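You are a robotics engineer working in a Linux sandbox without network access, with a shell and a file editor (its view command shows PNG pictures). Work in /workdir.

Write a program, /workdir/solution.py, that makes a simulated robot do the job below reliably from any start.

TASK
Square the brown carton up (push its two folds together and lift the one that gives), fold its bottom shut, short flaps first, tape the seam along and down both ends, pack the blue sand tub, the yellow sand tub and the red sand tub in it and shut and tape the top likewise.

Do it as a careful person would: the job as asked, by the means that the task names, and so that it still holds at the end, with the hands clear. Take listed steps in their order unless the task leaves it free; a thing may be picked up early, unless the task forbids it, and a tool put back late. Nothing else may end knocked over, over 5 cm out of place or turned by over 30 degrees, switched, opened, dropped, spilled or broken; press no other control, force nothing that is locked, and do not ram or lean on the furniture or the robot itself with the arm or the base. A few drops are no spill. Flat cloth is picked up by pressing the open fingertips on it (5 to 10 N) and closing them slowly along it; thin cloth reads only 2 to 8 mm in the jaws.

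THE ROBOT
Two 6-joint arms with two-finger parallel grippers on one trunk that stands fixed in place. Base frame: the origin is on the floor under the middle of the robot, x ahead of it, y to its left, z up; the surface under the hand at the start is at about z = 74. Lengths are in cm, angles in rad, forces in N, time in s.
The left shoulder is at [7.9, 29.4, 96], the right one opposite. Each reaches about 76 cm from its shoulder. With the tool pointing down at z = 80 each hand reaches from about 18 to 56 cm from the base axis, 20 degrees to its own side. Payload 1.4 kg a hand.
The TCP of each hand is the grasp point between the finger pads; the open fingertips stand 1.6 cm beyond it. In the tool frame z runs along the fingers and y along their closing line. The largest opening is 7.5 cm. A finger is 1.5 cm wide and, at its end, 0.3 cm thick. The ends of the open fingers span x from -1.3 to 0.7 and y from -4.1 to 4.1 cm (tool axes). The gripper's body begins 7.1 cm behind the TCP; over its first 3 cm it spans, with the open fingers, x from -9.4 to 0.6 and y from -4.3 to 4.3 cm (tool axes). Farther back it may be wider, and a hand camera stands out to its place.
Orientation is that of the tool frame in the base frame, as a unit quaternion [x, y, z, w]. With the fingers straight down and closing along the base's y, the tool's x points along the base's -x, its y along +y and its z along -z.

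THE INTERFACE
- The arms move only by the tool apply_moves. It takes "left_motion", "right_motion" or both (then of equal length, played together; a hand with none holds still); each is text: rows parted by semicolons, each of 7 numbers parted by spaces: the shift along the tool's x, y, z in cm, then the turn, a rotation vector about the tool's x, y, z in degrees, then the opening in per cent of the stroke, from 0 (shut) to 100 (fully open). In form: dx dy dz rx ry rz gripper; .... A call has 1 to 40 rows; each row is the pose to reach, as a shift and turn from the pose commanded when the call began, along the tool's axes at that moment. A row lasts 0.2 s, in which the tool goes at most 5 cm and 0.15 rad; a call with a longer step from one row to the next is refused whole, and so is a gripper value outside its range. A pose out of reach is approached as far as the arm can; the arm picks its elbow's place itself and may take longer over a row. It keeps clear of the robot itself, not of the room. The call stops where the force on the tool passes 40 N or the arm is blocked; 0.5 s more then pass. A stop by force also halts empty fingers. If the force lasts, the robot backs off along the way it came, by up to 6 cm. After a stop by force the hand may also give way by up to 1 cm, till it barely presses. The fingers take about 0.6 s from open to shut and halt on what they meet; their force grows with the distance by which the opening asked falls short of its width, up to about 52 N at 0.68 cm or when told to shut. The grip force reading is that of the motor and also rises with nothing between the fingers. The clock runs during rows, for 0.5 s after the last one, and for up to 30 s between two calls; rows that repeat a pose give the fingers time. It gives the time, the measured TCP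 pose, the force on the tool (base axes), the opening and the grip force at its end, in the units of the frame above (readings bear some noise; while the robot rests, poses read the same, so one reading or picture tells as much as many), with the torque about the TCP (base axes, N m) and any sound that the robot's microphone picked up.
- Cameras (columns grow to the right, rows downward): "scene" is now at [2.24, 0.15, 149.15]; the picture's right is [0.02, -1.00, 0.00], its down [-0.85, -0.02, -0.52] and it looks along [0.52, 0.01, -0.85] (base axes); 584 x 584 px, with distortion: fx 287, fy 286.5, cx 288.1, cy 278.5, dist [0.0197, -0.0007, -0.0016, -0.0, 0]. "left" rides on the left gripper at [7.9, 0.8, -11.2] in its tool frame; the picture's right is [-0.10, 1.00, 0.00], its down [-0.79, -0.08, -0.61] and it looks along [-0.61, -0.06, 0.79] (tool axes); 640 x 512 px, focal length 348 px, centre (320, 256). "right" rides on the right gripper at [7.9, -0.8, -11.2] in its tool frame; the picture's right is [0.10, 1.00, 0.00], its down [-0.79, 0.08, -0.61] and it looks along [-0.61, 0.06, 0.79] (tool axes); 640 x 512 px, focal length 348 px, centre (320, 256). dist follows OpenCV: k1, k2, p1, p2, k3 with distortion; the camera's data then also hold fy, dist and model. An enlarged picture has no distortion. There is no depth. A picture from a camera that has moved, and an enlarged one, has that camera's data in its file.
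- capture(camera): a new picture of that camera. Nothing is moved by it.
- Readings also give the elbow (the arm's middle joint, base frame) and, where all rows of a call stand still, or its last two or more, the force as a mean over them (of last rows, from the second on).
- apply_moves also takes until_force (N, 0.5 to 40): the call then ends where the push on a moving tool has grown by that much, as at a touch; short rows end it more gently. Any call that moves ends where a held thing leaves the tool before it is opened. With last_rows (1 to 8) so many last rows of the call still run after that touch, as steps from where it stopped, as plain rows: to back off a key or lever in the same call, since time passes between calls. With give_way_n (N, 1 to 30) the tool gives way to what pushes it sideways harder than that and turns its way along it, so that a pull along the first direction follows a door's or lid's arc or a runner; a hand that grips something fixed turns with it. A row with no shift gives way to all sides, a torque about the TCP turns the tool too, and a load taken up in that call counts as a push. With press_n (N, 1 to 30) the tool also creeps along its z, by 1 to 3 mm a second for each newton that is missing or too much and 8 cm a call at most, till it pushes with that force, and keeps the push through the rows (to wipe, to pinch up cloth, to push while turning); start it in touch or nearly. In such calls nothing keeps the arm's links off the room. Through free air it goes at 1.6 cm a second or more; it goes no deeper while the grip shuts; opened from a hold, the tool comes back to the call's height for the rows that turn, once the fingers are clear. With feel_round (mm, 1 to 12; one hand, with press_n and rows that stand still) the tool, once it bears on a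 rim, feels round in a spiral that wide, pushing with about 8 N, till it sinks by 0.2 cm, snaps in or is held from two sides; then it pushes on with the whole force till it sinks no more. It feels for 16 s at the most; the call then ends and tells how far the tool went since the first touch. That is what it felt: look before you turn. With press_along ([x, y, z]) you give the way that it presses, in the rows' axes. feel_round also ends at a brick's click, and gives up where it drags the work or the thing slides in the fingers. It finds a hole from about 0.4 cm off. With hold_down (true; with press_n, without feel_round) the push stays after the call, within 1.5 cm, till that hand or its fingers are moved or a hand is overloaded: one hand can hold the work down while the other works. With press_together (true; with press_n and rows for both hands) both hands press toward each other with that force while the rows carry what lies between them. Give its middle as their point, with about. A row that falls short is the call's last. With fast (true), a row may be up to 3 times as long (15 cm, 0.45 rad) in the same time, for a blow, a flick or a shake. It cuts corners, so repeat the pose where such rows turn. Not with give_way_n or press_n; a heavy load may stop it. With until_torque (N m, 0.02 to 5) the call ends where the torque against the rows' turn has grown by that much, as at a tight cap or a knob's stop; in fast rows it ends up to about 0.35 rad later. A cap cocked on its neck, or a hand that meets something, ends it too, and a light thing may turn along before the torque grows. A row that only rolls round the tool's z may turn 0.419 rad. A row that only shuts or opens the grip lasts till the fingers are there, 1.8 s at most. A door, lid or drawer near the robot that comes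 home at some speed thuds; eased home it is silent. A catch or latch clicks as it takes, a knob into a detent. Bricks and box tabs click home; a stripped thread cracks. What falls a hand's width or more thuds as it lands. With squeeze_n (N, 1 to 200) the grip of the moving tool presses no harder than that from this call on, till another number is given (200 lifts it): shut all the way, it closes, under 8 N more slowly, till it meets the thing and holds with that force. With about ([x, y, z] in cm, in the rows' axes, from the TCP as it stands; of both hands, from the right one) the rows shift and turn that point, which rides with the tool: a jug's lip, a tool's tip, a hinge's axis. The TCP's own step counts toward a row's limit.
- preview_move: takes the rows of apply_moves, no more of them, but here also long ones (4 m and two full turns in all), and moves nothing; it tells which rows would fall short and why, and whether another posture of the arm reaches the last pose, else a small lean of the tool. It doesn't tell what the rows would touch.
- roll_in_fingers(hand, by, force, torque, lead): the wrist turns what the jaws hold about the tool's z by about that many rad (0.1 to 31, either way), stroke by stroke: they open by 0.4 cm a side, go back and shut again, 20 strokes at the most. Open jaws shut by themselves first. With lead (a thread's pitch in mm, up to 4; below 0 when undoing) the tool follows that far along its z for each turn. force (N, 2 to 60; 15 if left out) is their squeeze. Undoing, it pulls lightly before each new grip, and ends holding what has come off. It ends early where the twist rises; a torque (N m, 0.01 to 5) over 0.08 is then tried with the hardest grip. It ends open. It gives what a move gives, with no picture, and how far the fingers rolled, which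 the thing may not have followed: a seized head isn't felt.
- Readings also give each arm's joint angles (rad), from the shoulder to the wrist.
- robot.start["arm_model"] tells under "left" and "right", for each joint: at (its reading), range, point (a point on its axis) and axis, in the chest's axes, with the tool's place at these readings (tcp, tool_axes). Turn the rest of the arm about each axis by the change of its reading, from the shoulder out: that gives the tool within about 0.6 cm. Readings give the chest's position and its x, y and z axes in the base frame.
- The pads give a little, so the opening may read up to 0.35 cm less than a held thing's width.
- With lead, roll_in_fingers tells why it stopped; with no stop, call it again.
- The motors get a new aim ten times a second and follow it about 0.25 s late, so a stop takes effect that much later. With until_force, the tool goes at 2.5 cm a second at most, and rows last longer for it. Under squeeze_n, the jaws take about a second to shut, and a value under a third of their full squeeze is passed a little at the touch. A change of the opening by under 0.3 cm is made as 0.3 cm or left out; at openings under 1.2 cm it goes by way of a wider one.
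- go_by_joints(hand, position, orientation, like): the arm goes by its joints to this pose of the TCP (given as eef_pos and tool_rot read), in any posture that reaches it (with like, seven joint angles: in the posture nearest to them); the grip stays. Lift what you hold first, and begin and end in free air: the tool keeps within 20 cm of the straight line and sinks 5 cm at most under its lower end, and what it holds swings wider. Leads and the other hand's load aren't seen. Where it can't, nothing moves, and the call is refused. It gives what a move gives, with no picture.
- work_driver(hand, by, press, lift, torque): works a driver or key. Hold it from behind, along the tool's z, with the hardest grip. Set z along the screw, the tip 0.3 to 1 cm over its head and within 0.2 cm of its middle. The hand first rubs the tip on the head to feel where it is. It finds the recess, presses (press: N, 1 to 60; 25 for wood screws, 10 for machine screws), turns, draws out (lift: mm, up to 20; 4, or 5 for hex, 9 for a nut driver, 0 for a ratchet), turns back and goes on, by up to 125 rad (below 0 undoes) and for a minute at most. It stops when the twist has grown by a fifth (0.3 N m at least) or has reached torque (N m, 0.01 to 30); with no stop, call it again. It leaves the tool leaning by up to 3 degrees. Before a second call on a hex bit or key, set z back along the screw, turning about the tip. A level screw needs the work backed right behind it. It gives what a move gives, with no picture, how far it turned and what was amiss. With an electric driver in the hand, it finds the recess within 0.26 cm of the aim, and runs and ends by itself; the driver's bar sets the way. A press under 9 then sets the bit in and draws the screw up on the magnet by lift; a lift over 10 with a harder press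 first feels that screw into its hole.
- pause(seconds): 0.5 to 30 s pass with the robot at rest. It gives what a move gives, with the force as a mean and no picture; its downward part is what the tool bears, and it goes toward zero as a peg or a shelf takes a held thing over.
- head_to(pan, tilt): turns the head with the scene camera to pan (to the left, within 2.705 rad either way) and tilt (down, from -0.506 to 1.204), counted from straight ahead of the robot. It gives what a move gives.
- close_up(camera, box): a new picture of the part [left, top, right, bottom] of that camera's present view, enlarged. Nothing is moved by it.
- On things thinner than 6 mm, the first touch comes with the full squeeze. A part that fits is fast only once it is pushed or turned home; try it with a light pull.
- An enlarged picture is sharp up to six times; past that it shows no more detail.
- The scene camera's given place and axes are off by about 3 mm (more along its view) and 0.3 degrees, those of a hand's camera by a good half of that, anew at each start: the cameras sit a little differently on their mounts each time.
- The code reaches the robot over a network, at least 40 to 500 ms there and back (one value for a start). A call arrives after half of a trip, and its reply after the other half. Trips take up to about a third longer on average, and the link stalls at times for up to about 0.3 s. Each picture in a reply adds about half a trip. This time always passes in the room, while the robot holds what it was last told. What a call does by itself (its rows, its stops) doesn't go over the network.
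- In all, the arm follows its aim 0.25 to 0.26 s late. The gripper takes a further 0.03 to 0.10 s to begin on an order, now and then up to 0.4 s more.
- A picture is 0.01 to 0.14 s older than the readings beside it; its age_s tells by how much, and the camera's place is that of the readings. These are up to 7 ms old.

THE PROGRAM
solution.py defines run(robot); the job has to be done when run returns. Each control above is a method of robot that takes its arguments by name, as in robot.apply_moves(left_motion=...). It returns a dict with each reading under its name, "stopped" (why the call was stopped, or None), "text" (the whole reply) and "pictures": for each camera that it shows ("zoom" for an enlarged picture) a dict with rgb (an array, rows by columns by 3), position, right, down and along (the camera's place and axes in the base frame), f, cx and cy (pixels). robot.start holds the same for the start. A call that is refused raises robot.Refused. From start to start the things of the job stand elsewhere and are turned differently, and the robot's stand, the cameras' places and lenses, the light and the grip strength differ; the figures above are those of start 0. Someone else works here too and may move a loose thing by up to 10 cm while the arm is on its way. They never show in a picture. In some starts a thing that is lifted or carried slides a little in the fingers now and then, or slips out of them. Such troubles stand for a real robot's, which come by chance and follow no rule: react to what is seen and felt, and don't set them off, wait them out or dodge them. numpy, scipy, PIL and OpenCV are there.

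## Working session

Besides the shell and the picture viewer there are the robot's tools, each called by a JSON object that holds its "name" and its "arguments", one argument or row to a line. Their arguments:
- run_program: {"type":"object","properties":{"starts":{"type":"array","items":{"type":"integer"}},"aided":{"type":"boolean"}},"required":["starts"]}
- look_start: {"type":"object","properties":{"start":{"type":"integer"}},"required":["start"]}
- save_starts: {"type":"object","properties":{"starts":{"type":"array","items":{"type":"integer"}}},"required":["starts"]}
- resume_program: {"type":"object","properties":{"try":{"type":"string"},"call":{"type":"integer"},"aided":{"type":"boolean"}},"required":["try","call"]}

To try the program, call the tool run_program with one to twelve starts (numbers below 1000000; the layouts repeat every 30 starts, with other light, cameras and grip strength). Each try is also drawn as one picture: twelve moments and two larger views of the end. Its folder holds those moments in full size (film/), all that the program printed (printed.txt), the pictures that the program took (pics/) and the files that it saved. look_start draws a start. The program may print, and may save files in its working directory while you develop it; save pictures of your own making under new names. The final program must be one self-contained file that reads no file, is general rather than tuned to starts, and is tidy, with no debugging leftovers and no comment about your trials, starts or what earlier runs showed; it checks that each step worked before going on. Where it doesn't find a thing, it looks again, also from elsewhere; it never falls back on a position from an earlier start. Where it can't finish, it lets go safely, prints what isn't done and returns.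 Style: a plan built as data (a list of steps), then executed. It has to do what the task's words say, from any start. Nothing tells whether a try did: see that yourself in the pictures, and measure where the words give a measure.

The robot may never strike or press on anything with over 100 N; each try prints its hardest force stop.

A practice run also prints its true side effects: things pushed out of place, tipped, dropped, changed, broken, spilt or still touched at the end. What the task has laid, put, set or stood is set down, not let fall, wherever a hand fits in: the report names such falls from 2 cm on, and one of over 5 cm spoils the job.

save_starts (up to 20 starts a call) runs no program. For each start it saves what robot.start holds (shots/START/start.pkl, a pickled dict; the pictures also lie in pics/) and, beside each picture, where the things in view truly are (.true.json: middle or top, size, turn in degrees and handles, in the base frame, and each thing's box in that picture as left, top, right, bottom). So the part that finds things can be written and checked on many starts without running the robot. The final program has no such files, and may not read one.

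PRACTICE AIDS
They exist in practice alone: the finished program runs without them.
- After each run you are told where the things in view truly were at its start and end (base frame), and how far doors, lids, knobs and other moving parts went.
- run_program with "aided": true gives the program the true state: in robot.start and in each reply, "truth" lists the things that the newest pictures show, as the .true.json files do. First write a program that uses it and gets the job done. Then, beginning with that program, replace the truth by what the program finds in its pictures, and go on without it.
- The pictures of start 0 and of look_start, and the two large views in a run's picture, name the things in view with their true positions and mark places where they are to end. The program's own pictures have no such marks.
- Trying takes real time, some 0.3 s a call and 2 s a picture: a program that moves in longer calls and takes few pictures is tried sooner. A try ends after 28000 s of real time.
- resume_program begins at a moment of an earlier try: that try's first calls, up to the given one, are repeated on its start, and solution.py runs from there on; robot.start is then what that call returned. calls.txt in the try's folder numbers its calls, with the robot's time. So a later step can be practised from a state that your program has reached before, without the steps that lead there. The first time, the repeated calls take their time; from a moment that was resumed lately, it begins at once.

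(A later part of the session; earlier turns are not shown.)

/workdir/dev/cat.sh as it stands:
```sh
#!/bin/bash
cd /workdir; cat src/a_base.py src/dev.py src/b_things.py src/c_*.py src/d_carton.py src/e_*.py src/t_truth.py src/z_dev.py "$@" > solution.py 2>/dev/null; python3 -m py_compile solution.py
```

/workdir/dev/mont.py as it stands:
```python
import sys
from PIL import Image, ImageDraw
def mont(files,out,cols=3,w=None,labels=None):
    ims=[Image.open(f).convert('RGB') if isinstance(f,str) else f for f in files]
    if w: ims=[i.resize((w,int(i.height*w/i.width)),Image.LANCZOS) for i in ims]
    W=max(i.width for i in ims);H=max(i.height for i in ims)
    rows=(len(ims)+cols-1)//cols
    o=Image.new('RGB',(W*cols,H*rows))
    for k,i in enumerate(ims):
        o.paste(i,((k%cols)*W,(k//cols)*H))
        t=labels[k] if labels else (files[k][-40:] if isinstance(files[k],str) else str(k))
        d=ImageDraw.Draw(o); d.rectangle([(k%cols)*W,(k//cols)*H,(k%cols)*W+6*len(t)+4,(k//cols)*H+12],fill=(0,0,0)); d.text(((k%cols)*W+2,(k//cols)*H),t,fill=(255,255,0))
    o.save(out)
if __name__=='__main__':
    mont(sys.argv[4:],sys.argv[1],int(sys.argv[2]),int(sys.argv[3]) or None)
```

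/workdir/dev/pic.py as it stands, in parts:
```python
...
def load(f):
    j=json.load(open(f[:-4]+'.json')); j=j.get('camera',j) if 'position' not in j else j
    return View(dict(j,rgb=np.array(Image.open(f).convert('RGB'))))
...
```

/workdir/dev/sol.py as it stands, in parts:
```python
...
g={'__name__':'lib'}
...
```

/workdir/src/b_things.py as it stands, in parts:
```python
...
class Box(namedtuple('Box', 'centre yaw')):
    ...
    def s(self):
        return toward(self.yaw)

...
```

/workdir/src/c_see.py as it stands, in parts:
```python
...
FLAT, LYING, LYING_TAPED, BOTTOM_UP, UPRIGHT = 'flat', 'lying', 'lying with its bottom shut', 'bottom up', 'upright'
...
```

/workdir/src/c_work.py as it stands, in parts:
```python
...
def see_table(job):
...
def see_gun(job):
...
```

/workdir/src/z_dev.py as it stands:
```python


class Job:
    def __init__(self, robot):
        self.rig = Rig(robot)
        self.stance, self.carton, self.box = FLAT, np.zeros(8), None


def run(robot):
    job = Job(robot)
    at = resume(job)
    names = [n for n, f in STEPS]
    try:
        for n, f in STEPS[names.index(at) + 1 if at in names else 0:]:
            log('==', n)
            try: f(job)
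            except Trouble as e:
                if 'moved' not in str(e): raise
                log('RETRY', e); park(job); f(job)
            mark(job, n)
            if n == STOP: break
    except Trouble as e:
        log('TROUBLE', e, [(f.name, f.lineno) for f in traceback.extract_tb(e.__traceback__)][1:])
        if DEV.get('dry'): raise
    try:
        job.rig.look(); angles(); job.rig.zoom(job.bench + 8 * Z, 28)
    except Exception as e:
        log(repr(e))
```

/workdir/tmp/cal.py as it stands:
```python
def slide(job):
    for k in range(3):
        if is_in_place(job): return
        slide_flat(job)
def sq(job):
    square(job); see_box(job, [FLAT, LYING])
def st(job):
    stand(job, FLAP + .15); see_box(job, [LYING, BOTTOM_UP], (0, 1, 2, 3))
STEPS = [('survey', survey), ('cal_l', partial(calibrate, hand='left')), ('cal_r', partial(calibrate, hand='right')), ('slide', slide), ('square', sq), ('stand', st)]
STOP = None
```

```bash
cd /workdir && cat tmp/w.py; cat dev/sol.py dev/pic.py; ls runs | grep 007; ls runs/007_start0/pics 2>/dev/null | head -20
```

```text
from pic import *
import time
class R:
    def __init__(s,v): s.v=v; s.blocks={}; s.arms={}
    def look(s): return s.v
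    def face(s,*a): pass
    def zoom(s,p,r): return s.v
class J: pass
out={}
for n in range(30):
    st=pickle.load(open('/workdir/shots/%d/start.pkl'%n,'rb')); j=J(); j.rig=R(View(st['pictures']['scene'])); j.box=None; j.stance=FLAT; j.carton=np.zeros(8)
    g['dev_carton']=g['dev_seen']=g['log']=lambda *a:0
    try: see_table(j); gun=see_gun(j); out[n]=gun; print(n,round(j.edge,1),gun.hub[:2],round(gun.yaw),end=' | ')
    except Trouble as e: print(n,e,end=' | ')
import sys,pickle,itertools
g={'__name__':'lib'}
exec(compile(open('/workdir/solution.py').read(),'solution.py','exec'),g)
globals().update({k:v for k,v in g.items() if not k.startswith('__')})
np.set_printoptions(precision=2,suppress=True,linewidth=200)
def arms():
    A={h:Arm(h,ARM0[h],vec(0,0,96)) for h in HANDS}
    for a in A.values(): a.q=a.q0; a.grip=0; k=1 if a.name=='left' else -1; a.camera=vec(7.91,.79*k,-11.2),np.array([[-0.10*k,1,0],[-0.79,-0.08*k,-0.61],[-0.61,-0.06*k,0.79]])
    return A
def cloud(b,long=0,short=90):
    P=[]
    for i,t,w,a in ((b.n,b.s,10.7,long),(-b.n,b.s,10.7,long),(b.s,b.n,7.2,short),(-b.s,b.n,7.2,short)):
        for x in np.linspace(-w,w,15):
            P+=[on_flap(b,i,a,r,0)+x*t for r in (0,2,4,6,7.5)]+[on_flap(b,i,0,r,0)+x*t for r in (-2.5,-5,-8)]
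    return np.c_[P,np.full(len(P),0.2)]
from sol import *
import glob,json
from PIL import Image
def load(f):
    j=json.load(open(f[:-4]+'.json')); j=j.get('camera',j) if 'position' not in j else j
    return View(dict(j,rgb=np.array(Image.open(f).convert('RGB'))))
def sheet(ims,cols,w,out='/workdir/tmp/m.png'):
    ims=[cv2.resize(np.ascontiguousarray(i if i.ndim==3 else np.dstack([i]*3)).astype(np.uint8),(w,w),interpolation=cv2.INTER_AREA) for i in ims]
    ims+=[np.zeros_like(ims[0])]*(-len(ims)%cols)
    Image.fromarray(np.vstack([np.hstack(ims[k:k+cols]) for k in range(0,len(ims),cols)])).save(out)
007_start0
007_start1
007_start10
007_start11
007_start2
007_start3
007_start4
007_start5
007_start6
007_start7
007_start8
007_start9
000_left.json
000_left.png
000_right.json
000_right.png
000_scene.json
000_scene.png
003_scene.json
003_scene.png
004_zoom.json
004_zoom.png
005_zoom.json
005_zoom.png
```

```bash
cd /workdir && dev/cat.sh tmp/cal.py && cat > tmp/w.py <<'E'
from pic import *
import time
class R:
    def __init__(s,v,z): s.v=v; s.z=z; s.blocks={}; s.arms={}
    def look(s): return s.v
    def face(s,*a): pass
    def zoom(s,p,r): return s.v
class J: pass
for n in range(12):
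    j=J(); j.rig=R(load('/workdir/runs/007_start%d/pics/003_scene.png'%n),None); j.box=None; j.stance=FLAT; j.carton=np.zeros(8)
    g['dev_carton']=g['dev_seen']=g['log']=lambda *a:0
    try: see_table(j); gun=see_gun(j); print(n,round(j.edge,1),gun.hub[:2],round(gun.yaw),end=' | ')
    except Trouble as e: print(n,e,end=' | ')
E
./py tmp/w.py
```

```text
0 30.7 [ 55.82 -51.95] -9 | 1 34.7 [ 63.84 -56.23] -3 | 2 39.7 [ 70.34 -52.06] -3 | 3 35.2 [ 60.85 -53.15] -1 | 4 34.7 [ 68.2 -52.1] 23 | 5 the tape gun is not found | 6 36.2 [ 71.37 -56.38] 3 | 7 30.2 [ 62.37 -50.66] -3 | 8 40.2 [ 70.04 -49.97] 1 | 9 35.2 [ 65.29 -52.87] 3 | 10 30.2 [ 55.48 -50.97] -12 | 11 34.7 [ 66.66 -54.59] 6 | 
```

{"name": "run_program", "arguments": {
  "starts": [28,5],
  "aided": true
}}

```text
start 28: the program ran to its end; ended at 212 s after 121 calls; force stops 0; side effects: sand carton right is still touched; picture: runs/066_start28/film.png
truly, at the start (base frame, cm): brown carton middle [51.5, -16.0, 74.2], turned -90.0 degrees; blue sand tub middle [49.5, 13.7, 76.5], turned -109.0 degrees; brown carton inside top [47.0, -16.0, 81.8], turned -90.0 degrees; yellow sand tub middle [52.3, 4.3, 76.5], turned -71.0 degrees; red sand tub middle [58.5, 12.0, 76.5], turned -102.0 degrees; brown carton left bottom flap middle [43.0, -12.5, 74.8], turned to 0.0 degrees (shut 90.0, open 0.0); brown carton front bottom flap middle [42.6, -16.0, 74.2], turned to 0.0 degrees (shut 90.0, open 0.0); brown carton back bottom flap middle [42.6, -31.0, 75.1], turned to 0.0 degrees (shut 90.0, open 0.0); brown carton left wall middle [51.5, -12.5, 74.8], turned to 2.0 degrees (shut 90.0, open 0.0); brown carton back wall middle [51.5, -31.0, 75.1], turned to 178.0 degrees (shut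 90.0, open 0.0); brown carton left top flap middle [60.0, -12.5, 74.8], turned to 0.0 degrees (shut 90.0, open 0.0); brown carton front top flap middle [60.4, -16.0, 74.2], turned to 0.0 degrees (shut 90.0, open 0.0); folded yellow t-shirt middle [51.8, 35.8, 77.1], turned -89.0 degrees; folded yellow t-shirt middle [52.9, 35.1, 75.0], turned -91.0 degrees; brown carton back top flap middle [60.4, -31.0, 75.1], turned to 0.0 degrees (shut 90.0, open 0.0); order tray middle [53.5, 9.0, 74.6], turned -90.0 degrees
truly, at the end (base frame, cm): brown carton middle [53.0, -13.5, 74.2], turned -93.0 degrees; blue sand tub middle [49.5, 13.7, 76.5], turned -109.0 degrees; brown carton inside top [48.5, -13.2, 81.9], turned -93.0 degrees; yellow sand tub middle [52.3, 4.3, 76.5], turned -71.0 degrees; red sand tub middle [58.5, 12.0, 76.5], turned -102.0 degrees; brown carton right wall middle [52.0, -32.0, 74.4], turned to 2.0 degrees (shut 90.0, open 0.0); brown carton front bottom flap middle [44.1, -13.0, 74.2], turned to -0.0 degrees (shut 90.0, open 0.0); brown carton right bottom flap middle [43.5, -31.5, 74.4], turned to 0.0 degrees (shut 90.0, open 0.0); brown carton back wall middle [52.2, -28.4, 75.1], turned to 178.0 degrees (shut 90.0, open 0.0); brown carton left bottom flap middle [44.7, -9.5, 74.8], turned to 0.4 degrees (shut 90.0, open 0.0); brown carton back bottom flap middle [43.3, -28.0, 75.1], turned to 0.0 degrees (shut 90.0, open 0.0); brown carton right top flap middle [60.4, -32.4, 74.4], turned to -0.0 degrees (shut 90.0, open 0.0); brown carton back top flap middle [61.0, -28.9, 75.1], turned to 0.0 degrees (shut 90.0, open 0.0); brown carton left wall middle [53.2, -10.0, 74.8], turned to 2.0 degrees (shut 90.0, open 0.0); red tape gun middle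 [56.0, -54.0, 76.9], turned 5.0 degrees; brown carton front top flap middle [61.8, -14.0, 74.2], turned to 0.0 degrees (shut 90.0, open 0.0)
truly, parts that move: brown carton left bottom flap turns from 90 (shut) to 0 (open) degrees: 0 at the start, 0 to 0.4 on the way, 0.4 at the end; brown carton front bottom flap turns from 90 (shut) to 0 (open) degrees: 0 at the start, -0.1 to 0 on the way, -0 at the end; brown carton back bottom flap turns from 90 (shut) to 0 (open) degrees: 0 at the start, 0 to 0 on the way, 0 at the end; brown carton left wall turns from 90 (shut) to 0 (open) degrees: 2 at the start, 2 to 2 on the way, 2 at the end; brown carton back wall turns from 90 (shut) to 0 (open) degrees: 178 at the start, 178 to 178 on the way, 178 at the end; brown carton left top flap turns from 90 (shut) to 0 (open) degrees: 0 at the start, 0 to 0 on the way, 0 at the end; brown carton front top flap turns from 90 (shut) to 0 (open) degrees: 0 at the start, 0 to 0 on the way, 0 at the end; brown carton back top flap turns from 90 (shut) to 0 (open) degrees: 0 at the start, 0 to 0 on the way, 0 at the end

start 5: the program ran to its end; ended at 21 s after 23 calls; force stops 0; side effects: none; picture: runs/066_start5/film.png
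truly, at the start (base frame, cm): brown carton middle [42.8, -6.4, 74.2], turned -90.0 degrees; blue sand tub middle [47.8, 23.9, 76.5], turned -122.0 degrees; brown carton inside top [38.3, -6.4, 81.8], turned -90.0 degrees; yellow sand tub middle [48.4, 14.1, 76.5], turned -85.0 degrees; red sand tub middle [56.2, 20.2, 76.5], turned -116.0 degrees; brown carton left bottom flap middle [34.3, -2.9, 74.8], turned to 0.0 degrees (shut 90.0, open 0.0); brown carton front bottom flap middle [33.9, -6.4, 74.2], turned to 0.0 degrees (shut 90.0, open 0.0); brown carton back bottom flap middle [34.0, -21.4, 75.1], turned to 0.0 degrees (shut 90.0, open 0.0); brown carton left wall middle [42.8, -2.9, 74.8], turned to 2.0 degrees (shut 90.0, open 0.0); brown carton back wall middle [42.9, -21.4, 75.1], turned to 178.0 degrees (shut 90.0, open 0.0); brown carton left top flap middle [51.3, -2.8, 74.8], turned to 0.0 degrees (shut 90.0, open 0.0); brown carton front top flap middle [51.7, -6.3, 74.2], turned to 0.0 degrees (shut 90.0, open 0.0); order tray middle [50.6, 18.4, 74.6], turned -104.0 degrees; brown carton back top flap middle [51.7, -21.3, 75.1], turned to 0.0 degrees (shut 90.0, open 0.0); folded yellow t-shirt middle [46.8, 45.8, 77.1], turned -89.0 degrees; folded yellow t-shirt middle [47.9, 45.1, 75.0], turned -91.0 degrees
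truly, at the end (base frame, cm): brown carton middle [42.8, -6.4, 74.2], turned -90.0 degrees; blue sand tub middle [47.8, 23.9, 76.5], turned -122.0 degrees; brown carton inside top [38.3, -6.4, 81.8], turned -90.0 degrees; yellow sand tub middle [48.4, 14.1, 76.5], turned -85.0 degrees; red sand tub middle [56.2, 20.2, 76.5], turned -116.0 degrees; folded yellow t-shirt middle [46.8, 45.8, 77.1], turned -89.0 degrees; folded yellow t-shirt middle [47.9, 45.1, 75.0], turned -91.0 degrees; brown carton right bottom flap middle [34.4, -24.9, 74.4], turned to -0.0 degrees (shut 90.0, open 0.0); brown carton back bottom flap middle [34.0, -21.4, 75.1], turned to 0.0 degrees (shut 90.0, open 0.0); tea towel middle [47.7, -63.9, 76.1], its own corners [[36.5, -64.5, 74.1], [45.6, -68.7, 74.1], [60.5, -66.2, 74.1], [46.2, -66.6, 79.9]], 20% lying open; brown carton right wall middle [42.9, -24.9, 74.4], turned to 2.0 degrees (shut 90.0, open 0.0); brown carton back wall middle [42.9, -21.4, 75.1], turned to 178.0 degrees (shut 90.0, open 0.0); order tray middle [50.6, 18.4, 74.6], turned -104.0 degrees
truly, parts that move: brown carton left bottom flap turns from 90 (shut) to 0 (open) degrees: 0 at the start, 0 to 0 on the way, 0 at the end; brown carton front bottom flap turns from 90 (shut) to 0 (open) degrees: 0 at the start, 0 to 0 on the way, 0 at the end; brown carton back bottom flap turns from 90 (shut) to 0 (open) degrees: 0 at the start, 0 to 0 on the way, 0 at the end; brown carton left wall turns from 90 (shut) to 0 (open) degrees: 2 at the start, 2 to 2 on the way, 2 at the end; brown carton back wall turns from 90 (shut) to 0 (open) degrees: 178 at the start, 178 to 178 on the way, 178 at the end; brown carton left top flap turns from 90 (shut) to 0 (open)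 degrees: 0 at the start, 0 to 0 on the way, 0 at the end; brown carton front top flap turns from 90 (shut) to 0 (open) degrees: 0 at the start, 0 to 0 on the way, 0 at the end; brown carton back top flap turns from 90 (shut) to 0 (open) degrees: 0 at the start, 0 to 0 on the way, 0 at the end
```

```bash
cd /workdir && cut -c1-330 runs/066_start28/log.txt | grep -v '^t[0-9]* [lr] .* w7' | head -130; cat runs/066_start5/log.txt | cut -c1-250
```

```text
== survey
   SEEN order tray (53.2 8.9) 
   SEEN blue sand tub (49.2 13.5) err (-0.3 -0.2)
   SEEN yellow sand tub (52.2 4.2) err (-0.1 -0.1)
   SEEN red sand tub (58.0 11.7) err (-0.5 -0.3)
   GUN 59.4 -53.2 yaw 5.8 misfit 0.10
   SEEN red tape gun (55.8 -54.5) err (-0.2 -0.5) 0.8
   BOX flat (51.0 -16.3 90.1 3.9 0.0 0.0 0.0 0.0) misfit 0.02 err (-0.4 -0.2 0.2) yaw 0.2 skew 2
SPOTS 34.7 (52.0 -18.2 74.0) (46.0 -20.5 74.0) (48.0 -20.5 74.0)
MARK survey 10.3
== cal_l
   CAL left [-0.1  0.5  0.2  6.1 -0.1  0. ] [ 1.79  0.16 -0.38 -0.22 -0.21  0.14] 0.0:0.10 1.0:0.09 2.0:0.04 2.1:0.03 3.1:0.25 4.0:0.11 4.1:0.17 4.2:0.08 5.0:0.15 5.1:0.10 6.0:0.10 7.0:0.10 []
   BOX flat (51.1 -16.3 90.1 3.5 0.0 0.0 0.0 0.0) misfit 0.03 err (-0.3 -0.3 0.2) yaw 0.2 skew 2
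t75 l (49.1 -9.3 78.9) e(-0.1 -0.0 0.2) w0.0 
t76 l (49.1 -9.3 76.9) e(-0.2 0.0 0.1) w0.0 
      touch 2.0 low 1.21 lag 0.09
t78 l (49.1 -9.3 76.2) e(-0.2 -0.0 0.3) w0.0 
      touch 1.3 low 0.73 lag 0.31
t78 l (49.1 -9.3 75.5) e(-0.1 0.0 0.9) w0.0 
      touch 0.6 low 0.65 lag 0.93
t80 l (49.1 -9.3 74.8) e(-0.2 0.0 1.6) w0.0 
      touch -0.1 low 0.60 lag 1.58
t80 l (49.1 -9.3 74.1) e(-0.1 0.1 2.1) w0.0 
      touch -0.8 low 0.43 lag 2.10
t81 l (49.1 -9.3 73.4) e(-0.2 0.0 2.6) w0.0 
      touch -1.5 low 0.25 lag 2.62
t83 l (49.0 -9.3 78.9) e(-0.2 0.3 -0.5) w0.0 
t85 l (49.1 -9.3 78.9) e(-0.1 -0.0 0.3) w0.0 
t86 l (49.1 -9.3 76.9) e(0.0 -0.1 0.4) w0.0 
      touch 2.0 low 1.73 lag 0.44
t87 l (49.1 -9.3 76.2) e(-0.1 -0.1 0.3) w0.0 
      touch 1.3 low 0.87 lag 0.27
t88 l (49.1 -9.3 75.5) e(-0.0 -0.1 0.3) w0.0 
      touch 0.6 low 0.23 lag 0.33
t89 l (49.1 -9.3 74.8) e(0.1 -0.1 0.7) w0.0 
      touch -0.1 low -0.13 lag 0.68
t90 l (49.1 -9.3 74.1) e(0.3 -0.4 1.4) w0.0 
      touch -0.8 low -0.16 lag 1.36
t91 l (49.1 -9.3 73.4) e(0.7 -0.8 2.0) w0.0 
      touch -1.5 low -0.21 lag 2.03
t92 l (49.1 -9.3 72.7) e(1.1 -1.3 2.7) w0.0 
      touch -2.2 low -0.23 lag 2.73
t93 l (50.3 -10.6 78.9) e(-0.1 0.2 -0.4) w0.0 
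   CAL left [-0.1  0.3 -0.5  7.  -0.  -0.1] [ 1.93  0.06 -1.09 -0.21 -0.2   0.07] 0.0:0.08 1.0:0.11 2.0:0.02 2.1:0.12 3.1:0.26 4.0:0.13 4.1:0.17 4.2:0.08 5.0:0.13 5.1:0.10 6.0:0.14 7.0:0.11 [np.float64(0.21), np.float64(-0.2)]
t100 l (22.0 42.0 97.0) e(-0.0 0.0 0.1) w0.0 
MARK cal_l 100.0
== cal_r
   CAL right [ 0.1 -0.7  1.1  1.9  1.5 -3. ] [ 1.7  -0.2  -1.28 -0.09 -0.04 -0.17] 0.0:0.08 0.1:0.20 0.2:0.11 1.0:0.16 1.1:0.29 1.2:0.17 2.0:0.06 3.0:0.06 3.1:0.21 3.2:0.06 4.0:0.18 4.1:0.09 4.2:0.09 5.0:0.07 5.1:0.04 5.2:0.03 6.0:0.14 7.0:0.08 []
   BOX flat (51.5 -16.7 89.4 3.3 0.0 0.0 0.0 0.0) misfit 0.03 err (-0.3 -0.3 0.1) yaw 0.2 skew 2
t159 r (49.4 -30.7 79.2) e(0.1 -0.5 0.3) w0.0 
t160 r (49.4 -30.7 77.2) e(0.1 -0.3 0.3) w0.0 
      touch 2.0 low 1.46 lag 0.28
t161 r (49.4 -30.7 76.5) e(0.1 -0.4 0.4) w0.0 
      touch 1.3 low 0.87 lag 0.39
t162 r (49.4 -30.7 75.8) e(-0.0 -0.4 0.3) w0.0 
      touch 0.6 low 0.08 lag 0.30
t163 r (49.4 -30.7 75.2) e(-0.0 -0.3 0.2) w0.0 
      touch -0.1 low -0.70 lag 0.23
t164 r (49.4 -30.7 74.5) e(0.1 -0.5 0.5) w0.0 
      touch -0.8 low -1.14 lag 0.49
t165 r (49.4 -30.7 73.8) e(0.5 -0.4 1.1) w0.0 
      touch -1.5 low -1.25 lag 1.09
t166 r (49.4 -30.7 73.0) e(1.2 -0.4 1.8) w0.0 
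      touch -2.2 low -1.30 lag 1.75
t167 r (49.4 -30.7 72.3) e(1.5 -0.4 2.4) w0.0 
      touch -2.9 low -1.35 lag 2.41
t169 r (50.9 -31.1 79.2) e(-0.3 -0.3 0.0) w0.0 
t172 r (49.4 -30.7 79.2) e(-0.0 -0.4 0.4) w0.0 
t173 r (49.4 -30.7 77.2) e(0.1 -0.5 0.5) w0.0 
      touch 2.0 low 2.15 lag 0.49
t174 r (49.4 -30.7 76.5) e(0.1 -0.4 0.5) w0.0 
      touch 1.3 low 1.41 lag 0.46
t175 r (49.4 -30.7 75.8) e(0.1 -0.4 0.4) w0.0 
      touch 0.6 low 0.70 lag 0.45
t176 r (49.4 -30.7 75.2) e(0.1 -0.4 0.5) w0.0 
      touch -0.1 low 0.01 lag 0.45
t177 r (49.4 -30.7 74.5) e(0.1 -0.4 0.5) w0.0 
      touch -0.8 low -0.66 lag 0.49
t178 r (49.4 -30.7 73.8) e(0.1 -0.5 0.6) w0.0 
      touch -1.5 low -1.22 lag 0.62
t179 r (49.4 -30.7 73.0) e(0.2 -0.4 1.2) w0.0 
      touch -2.2 low -1.33 lag 1.22
t180 r (49.4 -30.7 72.3) e(0.1 -0.4 1.8) w0.0 
      touch -2.9 low -1.41 lag 1.84
t181 r (49.4 -30.7 71.7) e(0.2 -0.5 2.5) w0.0 
      touch -3.6 low -1.45 lag 2.50
t183 r (49.6 -31.2 79.2) e(-0.1 -0.6 0.0) w0.0 
   CAL right [ 0.  -0.3  1.   1.9  1.3 -3.1] [ 0.95  0.01 -0.06 -0.14  0.02  0.05] 0.0:0.15 0.1:0.30 0.2:0.15 1.0:0.19 1.1:0.39 1.2:0.29 2.0:0.09 3.0:0.01 3.1:0.17 3.2:0.09 4.0:0.16 4.1:0.17 4.2:0.03 5.0:0.07 5.1:0.03 5.2:0.13 6.0:0.14 7.0:0.28 [np.float64(0.03), np.float64(-0.07)]
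t187 r (20.0 -50.0 97.0) e(0.2 0.3 0.3) w0.0 
MARK cal_r 187.3
== slide
   BOX flat (51.5 -16.7 89.4 3.3 0.0 0.0 0.0 0.0) misfit 0.03 err (-0.3 -0.3 0.1) yaw 0.1 skew 2
MARK slide 187.3
== square
   BOX flat (51.5 -16.7 89.4 3.3 0.0 0.0 0.0 0.0) misfit 0.03 err (-0.3 -0.3 0.1) yaw 0.2 skew 2
t198 l (37.0 -18.1 80.0) e(0.1 0.1 0.6) w0.0 
t205 l (37.0 -18.1 74.9) e(-0.1 -0.0 -0.1) w0.0 
t208 l (40.3 -18.1 73.3) e(-0.1 -0.7 1.7) w0.0 
t210 l (40.3 -18.8 75.0) e(-0.9 0.3 -1.3) F(1.0 -0.0 -10.0)lag(-1.7 3.9 -5.6) w0.0 
   ANG Bbf=0 Btf=0 Bw=178 fbf=-0 ftf=0 lbf=0 ltf=0 lw=2 rbf=-0 [53.0, -13.5, 74.2] -93.0 0
TROUBLE the flat carton slid from under the left finger [('sq', 1770), ('square', 1146)]
   ANG Bbf=0 Btf=0 Bw=178 fbf=-0 ftf=0 lbf=0 ltf=0 lw=2 rbf=-0 [53.0, -13.5, 74.2] -93.0 0
== survey
t5 l (22.0 42.0 97.0) e(0.1 -0.1 0.0) w7.5 
t12 r (20.0 -50.0 97.0) e(0.1 0.0 -0.0) w7.5 
   SEEN order tray (51.0 19.3) err (0.4 0.9)
   SEEN blue sand tub (48.1 24.7) err (0.3 0.8)
   SEEN yellow sand tub (48.8 15.0) err (0.4 0.9)
   SEEN red sand tub (56.5 20.9) err (0.3 0.7)
   GUN 60.9 -81.2 yaw 51.9 misfit 0.72
   SEARCH (-0.35, 0.95) the tape gun is not found
   GUN 60.7 -81.2 yaw 49.3 misfit 0.72
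   SEARCH (-0.65, 0.85) the tape gun is not found
   GUN 56.3 -80.9 yaw 188.1 misfit 0.63
   SEARCH (0.0, 0.85) the tape gun is not found
TROUBLE the tape gun is not found [('survey', 1029), ('see_gun', 948), ('search', 857), ('search', 853), ('find', 946), ('fit_gun', 936)]
   ANG Bbf=0 Btf=0 Bw=178 fbf=0 ftf=0 lbf=0 ltf=0 lw=2 [42.8, -6.4, 74.2] -90.0 0
AttributeError("'Job' object has no attribute 'bench'")
```

```bash
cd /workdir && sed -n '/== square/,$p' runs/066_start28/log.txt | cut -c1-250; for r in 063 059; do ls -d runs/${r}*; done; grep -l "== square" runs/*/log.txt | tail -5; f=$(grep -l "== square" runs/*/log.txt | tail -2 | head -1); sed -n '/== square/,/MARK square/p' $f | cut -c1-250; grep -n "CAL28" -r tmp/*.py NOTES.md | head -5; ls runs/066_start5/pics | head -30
```

```text
== square
   BOX flat (51.5 -16.7 89.4 3.3 0.0 0.0 0.0 0.0) misfit 0.03 err (-0.3 -0.3 0.1) yaw 0.2 skew 2
t198 l (37.0 -18.1 80.0) e(0.1 0.1 0.6) w0.0 
t202 r (49.8 -43.9 80.0) e(-0.1 0.1 0.4) w7.5 
t204 l (37.0 -18.1 73.5) e(0.0 -0.1 0.7) w0.0 r (49.8 -43.9 73.7) e(0.0 0.0 0.6) w7.5 
t205 l (37.0 -18.1 74.9) e(-0.1 -0.0 -0.1) w0.0 
t208 l (40.3 -18.1 73.3) e(-0.1 -0.7 1.7) w0.0 
t210 l (40.3 -18.8 75.0) e(-0.9 0.3 -1.3) F(1.0 -0.0 -10.0)lag(-1.7 3.9 -5.6) w0.0 
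t211 r (49.8 -42.2 74.3) e(-0.8 2.5 0.0) F(0.0 4.0 0.0)lag(-0.0 -0.0 0.2) w7.5 
   ANG Bbf=0 Btf=0 Bw=178 fbf=-0 ftf=0 lbf=0 ltf=0 lw=2 rbf=-0 [53.0, -13.5, 74.2] -93.0 0
TROUBLE the flat carton slid from under the left finger [('sq', 1770), ('square', 1146)]
   ANG Bbf=0 Btf=0 Bw=178 fbf=-0 ftf=0 lbf=0 ltf=0 lw=2 rbf=-0 [53.0, -13.5, 74.2] -93.0 0
runs/063_start28
runs/059_start28
runs/038_start28/log.txt
runs/039_start28/log.txt
runs/040_start28/log.txt
runs/059_start28/log.txt
runs/066_start28/log.txt
== square
   CARTON (51.5 -23.5 74.7) yaw 90 roll -0 pitch 90 a 2 cost 0.04 3
   ANG Bbf=0 Bw=178 [51.5, -16.0, 74.2] -90.0 0
t23 l (37.0 -17.5 80.0) e(-0.0 -0.2 -0.1) w0.0 
t27 r (49.9 -43.2 80.0) e(-0.0 -0.1 -0.0) w7.5 
t29 l (37.0 -17.5 73.5) e(0.1 -0.4 0.9) w0.0 r (49.9 -43.2 73.7) e(0.1 -0.2 0.8) w7.5 
t30 l (37.0 -17.5 75.1) e(-0.0 0.0 -0.5) w0.0 
t33 l (40.3 -17.5 73.5) e(0.0 -0.6 1.2) w0.0 
t34 l (40.3 -18.1 74.8) e(-0.4 -0.2 -0.4) F(1.0 -0.0 -10.0)lag(-2.1 4.2 -6.4) w0.0 
t36 r (49.9 -41.5 74.3) e(0.3 -0.1 0.3) F(0.0 4.0 0.0)lag(-0.9 2.4 0.1) w7.5 
   ANG Bbf=0 Btf=0 Bw=175 fbf=-0 ftf=0 lbf=0 ltf=0 lw=5 [52.7, -16.3, 74.2] -90.0 0
t44 r (50.0 -17.1 83.7) e(0.3 -1.1 0.8) w7.5 
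   ANG Bbf=0 Btf=0 Bw=45 fbf=-0 ftf=0 lbf=0 ltf=0 lw=135 [52.8, -16.0, 74.2] -89.0 0
t53 r (50.0 -31.6 87.2) e(-0.1 0.1 -0.2) w7.5 
t56 l (35.3 -18.1 80.8) e(0.2 -0.1 -0.1) w0.0 r (50.0 -35.6 91.2) e(0.0 0.2 0.1) w7.5 
t65 l (29.0 39.9 103.1) e(0.2 -0.0 0.2) w0.0 
t67 l (22.0 42.0 97.0) e(0.1 0.1 0.3) w0.0 
t70 r (20.0 -50.0 97.0) e(0.1 -0.0 -0.0) w7.5 
MARK square 70.4
tmp/k2.py:10:for h in HANDS: show(h,CAL28[h],'28h')
tmp/o.py:12:p,R=k.fk(q+np.radians(CAL28['right'][:6]))[:2]; p=p+CAL28['right'][6:]
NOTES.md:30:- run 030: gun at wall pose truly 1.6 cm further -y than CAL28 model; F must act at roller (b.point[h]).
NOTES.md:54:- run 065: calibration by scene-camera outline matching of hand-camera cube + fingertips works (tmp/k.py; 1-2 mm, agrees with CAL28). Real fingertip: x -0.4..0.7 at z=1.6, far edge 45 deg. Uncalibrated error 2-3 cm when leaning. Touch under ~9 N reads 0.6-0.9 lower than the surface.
000_left.json
000_left.png
000_right.json
000_right.png
000_scene.json
000_scene.png
005_scene.json
005_scene.png
006_scene.json
006_scene.png
007_scene.json
007_scene.png
008_scene.json
008_scene.png
009_scene.json
009_scene.png
010_scene.json
010_scene.png
011_scene.json
011_scene.png
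012_scene.json
012_scene.png
013_zoom.json
013_zoom.png
015_scene.json
015_scene.png
016_scene.json
016_scene.png
017_zoom.json
017_zoom.png
```

```bash
cd /workdir; ls runs/066_start28/film; ./py dev/mont.py tmp/m.png 2 700 runs/066_start5/pics/012_scene.png runs/066_start5/pics/013_zoom.png runs/066_start28/film/$(ls runs/066_start28/film | tail -1) $(ls runs/066_start28/pics/*zoom.png | tail -1)
```

```text
00_0s.png
01_11s.png
02_13s.png
03_23s.png
04_39s.png
05_67s.png
06_80s.png
07_106s.png
08_130s.png
09_162s.png
10_188s.png
11_212s.png
```

View /workdir/tmp/m.png

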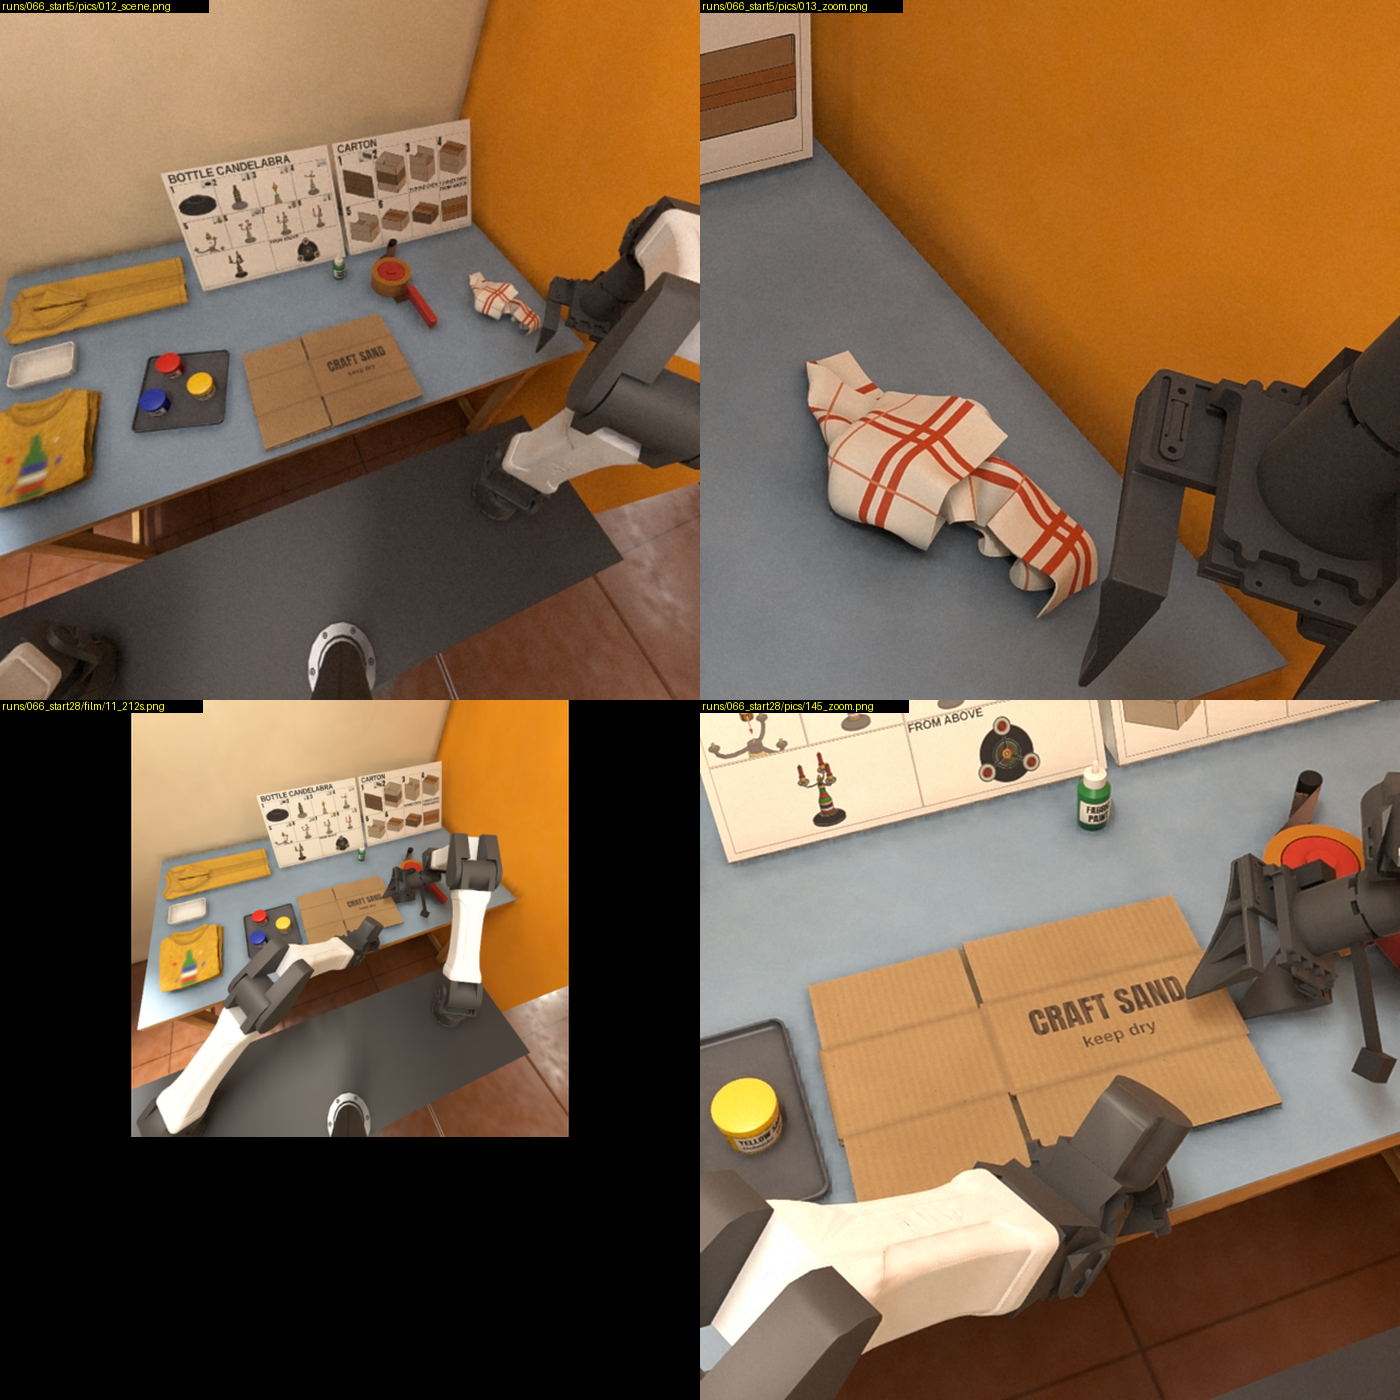

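```bash
cd /workdir && ls runs/063_start28/pics/*zoom.png | tr '\n' ' '; grep -n "==\|GUN\|MARK" runs/063_start28/log.txt | cut -c1-120 | head -70
```

```text
runs/063_start28/pics/177_zoom.png runs/063_start28/pics/189_zoom.png runs/063_start28/pics/197_zoom.png runs/063_start28/pics/207_zoom.png runs/063_start28/pics/224_zoom.png runs/063_start28/pics/229_zoom.png runs/063_start28/pics/231_zoom.png runs/063_start28/pics/237_zoom.png runs/063_start28/pics/242_zoom.png runs/063_start28/pics/251_zoom.png runs/063_start28/pics/256_zoom.png runs/063_start28/pics/266_zoom.png runs/063_start28/pics/278_zoom.png runs/063_start28/pics/299_zoom.png runs/063_start28/pics/304_zoom.png runs/063_start28/pics/314_zoom.png runs/063_start28/pics/319_zoom.png runs/063_start28/pics/340_zoom.png runs/063_start28/pics/345_zoom.png runs/063_start28/pics/368_zoom.png runs/063_start28/pics/373_zoom.png runs/063_start28/pics/381_zoom.png runs/063_start28/pics/386_zoom.png runs/063_start28/pics/397_zoom.png runs/063_start28/pics/401_zoom.png runs/063_start28/pics/406_zoom.png runs/063_start28/pics/408_zoom.png runs/063_start28/pics/413_zoom.png runs/063_start28/pics/421_zoom.png runs/063_start28/pics/424_zoom.png runs/063_start28/pics/426_zoom.png runs/063_start28/pics/438_zoom.png runs/063_start28/pics/446_zoom.png runs/063_start28/pics/456_zoom.png runs/063_start28/pics/484_zoom.png 1:== start
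3:   GUN true-model s -0.7 n -0.0 z -0.1 115.0 91
15:MARK start 373.0
16:== anchor
22:MARK anchor 382.0
23:== end
28:   GUN true-model s 0.0 n 0.1 z 0.7 -45.0 90
29:MARK anchor_edge 387.1
39:   GUN true-model s 0.4 n 0.3 z 0.4 -43.0 91
46:MARK end 411.8
47:== down
55:MARK down 434.0
56:== back
69:MARK back 467.9
70:== lay
95:MARK lay 506.9
96:== upright
107:MARK upright 530.2
108:== spread2
121:MARK spread2 569.6
122:== blue
148:MARK blue 631.6
149:== yellow
165:MARK yellow 667.5
166:== red
192:MARK red 734.2
193:== short2
216:MARK short2 788.4
217:== near2
240:MARK near2 837.7
241:== far2
263:MARK far2 876.6
264:== turn2
277:MARK turn2 912.8
278:== gun2
285:MARK gun2 923.6
286:== hold2
294:MARK hold2 935.5
295:== start2
297:   GUN true-model s -0.8 n 0.6 z -0.3 51.0 96
310:MARK start2 957.4
311:== anchor2
317:MARK anchor2 966.7
318:== end2
323:   GUN true-model s -0.3 n 0.8 z 0.6 -46.0 93
324:MARK anchor_edge 972.0
335:   GUN true-model s 0.1 n 0.9 z 0.3 -44.0 94
344:MARK end2 1001.1
345:== down2
352:MARK down2 1020.5
353:== home
364:MARK home 1043.1
```

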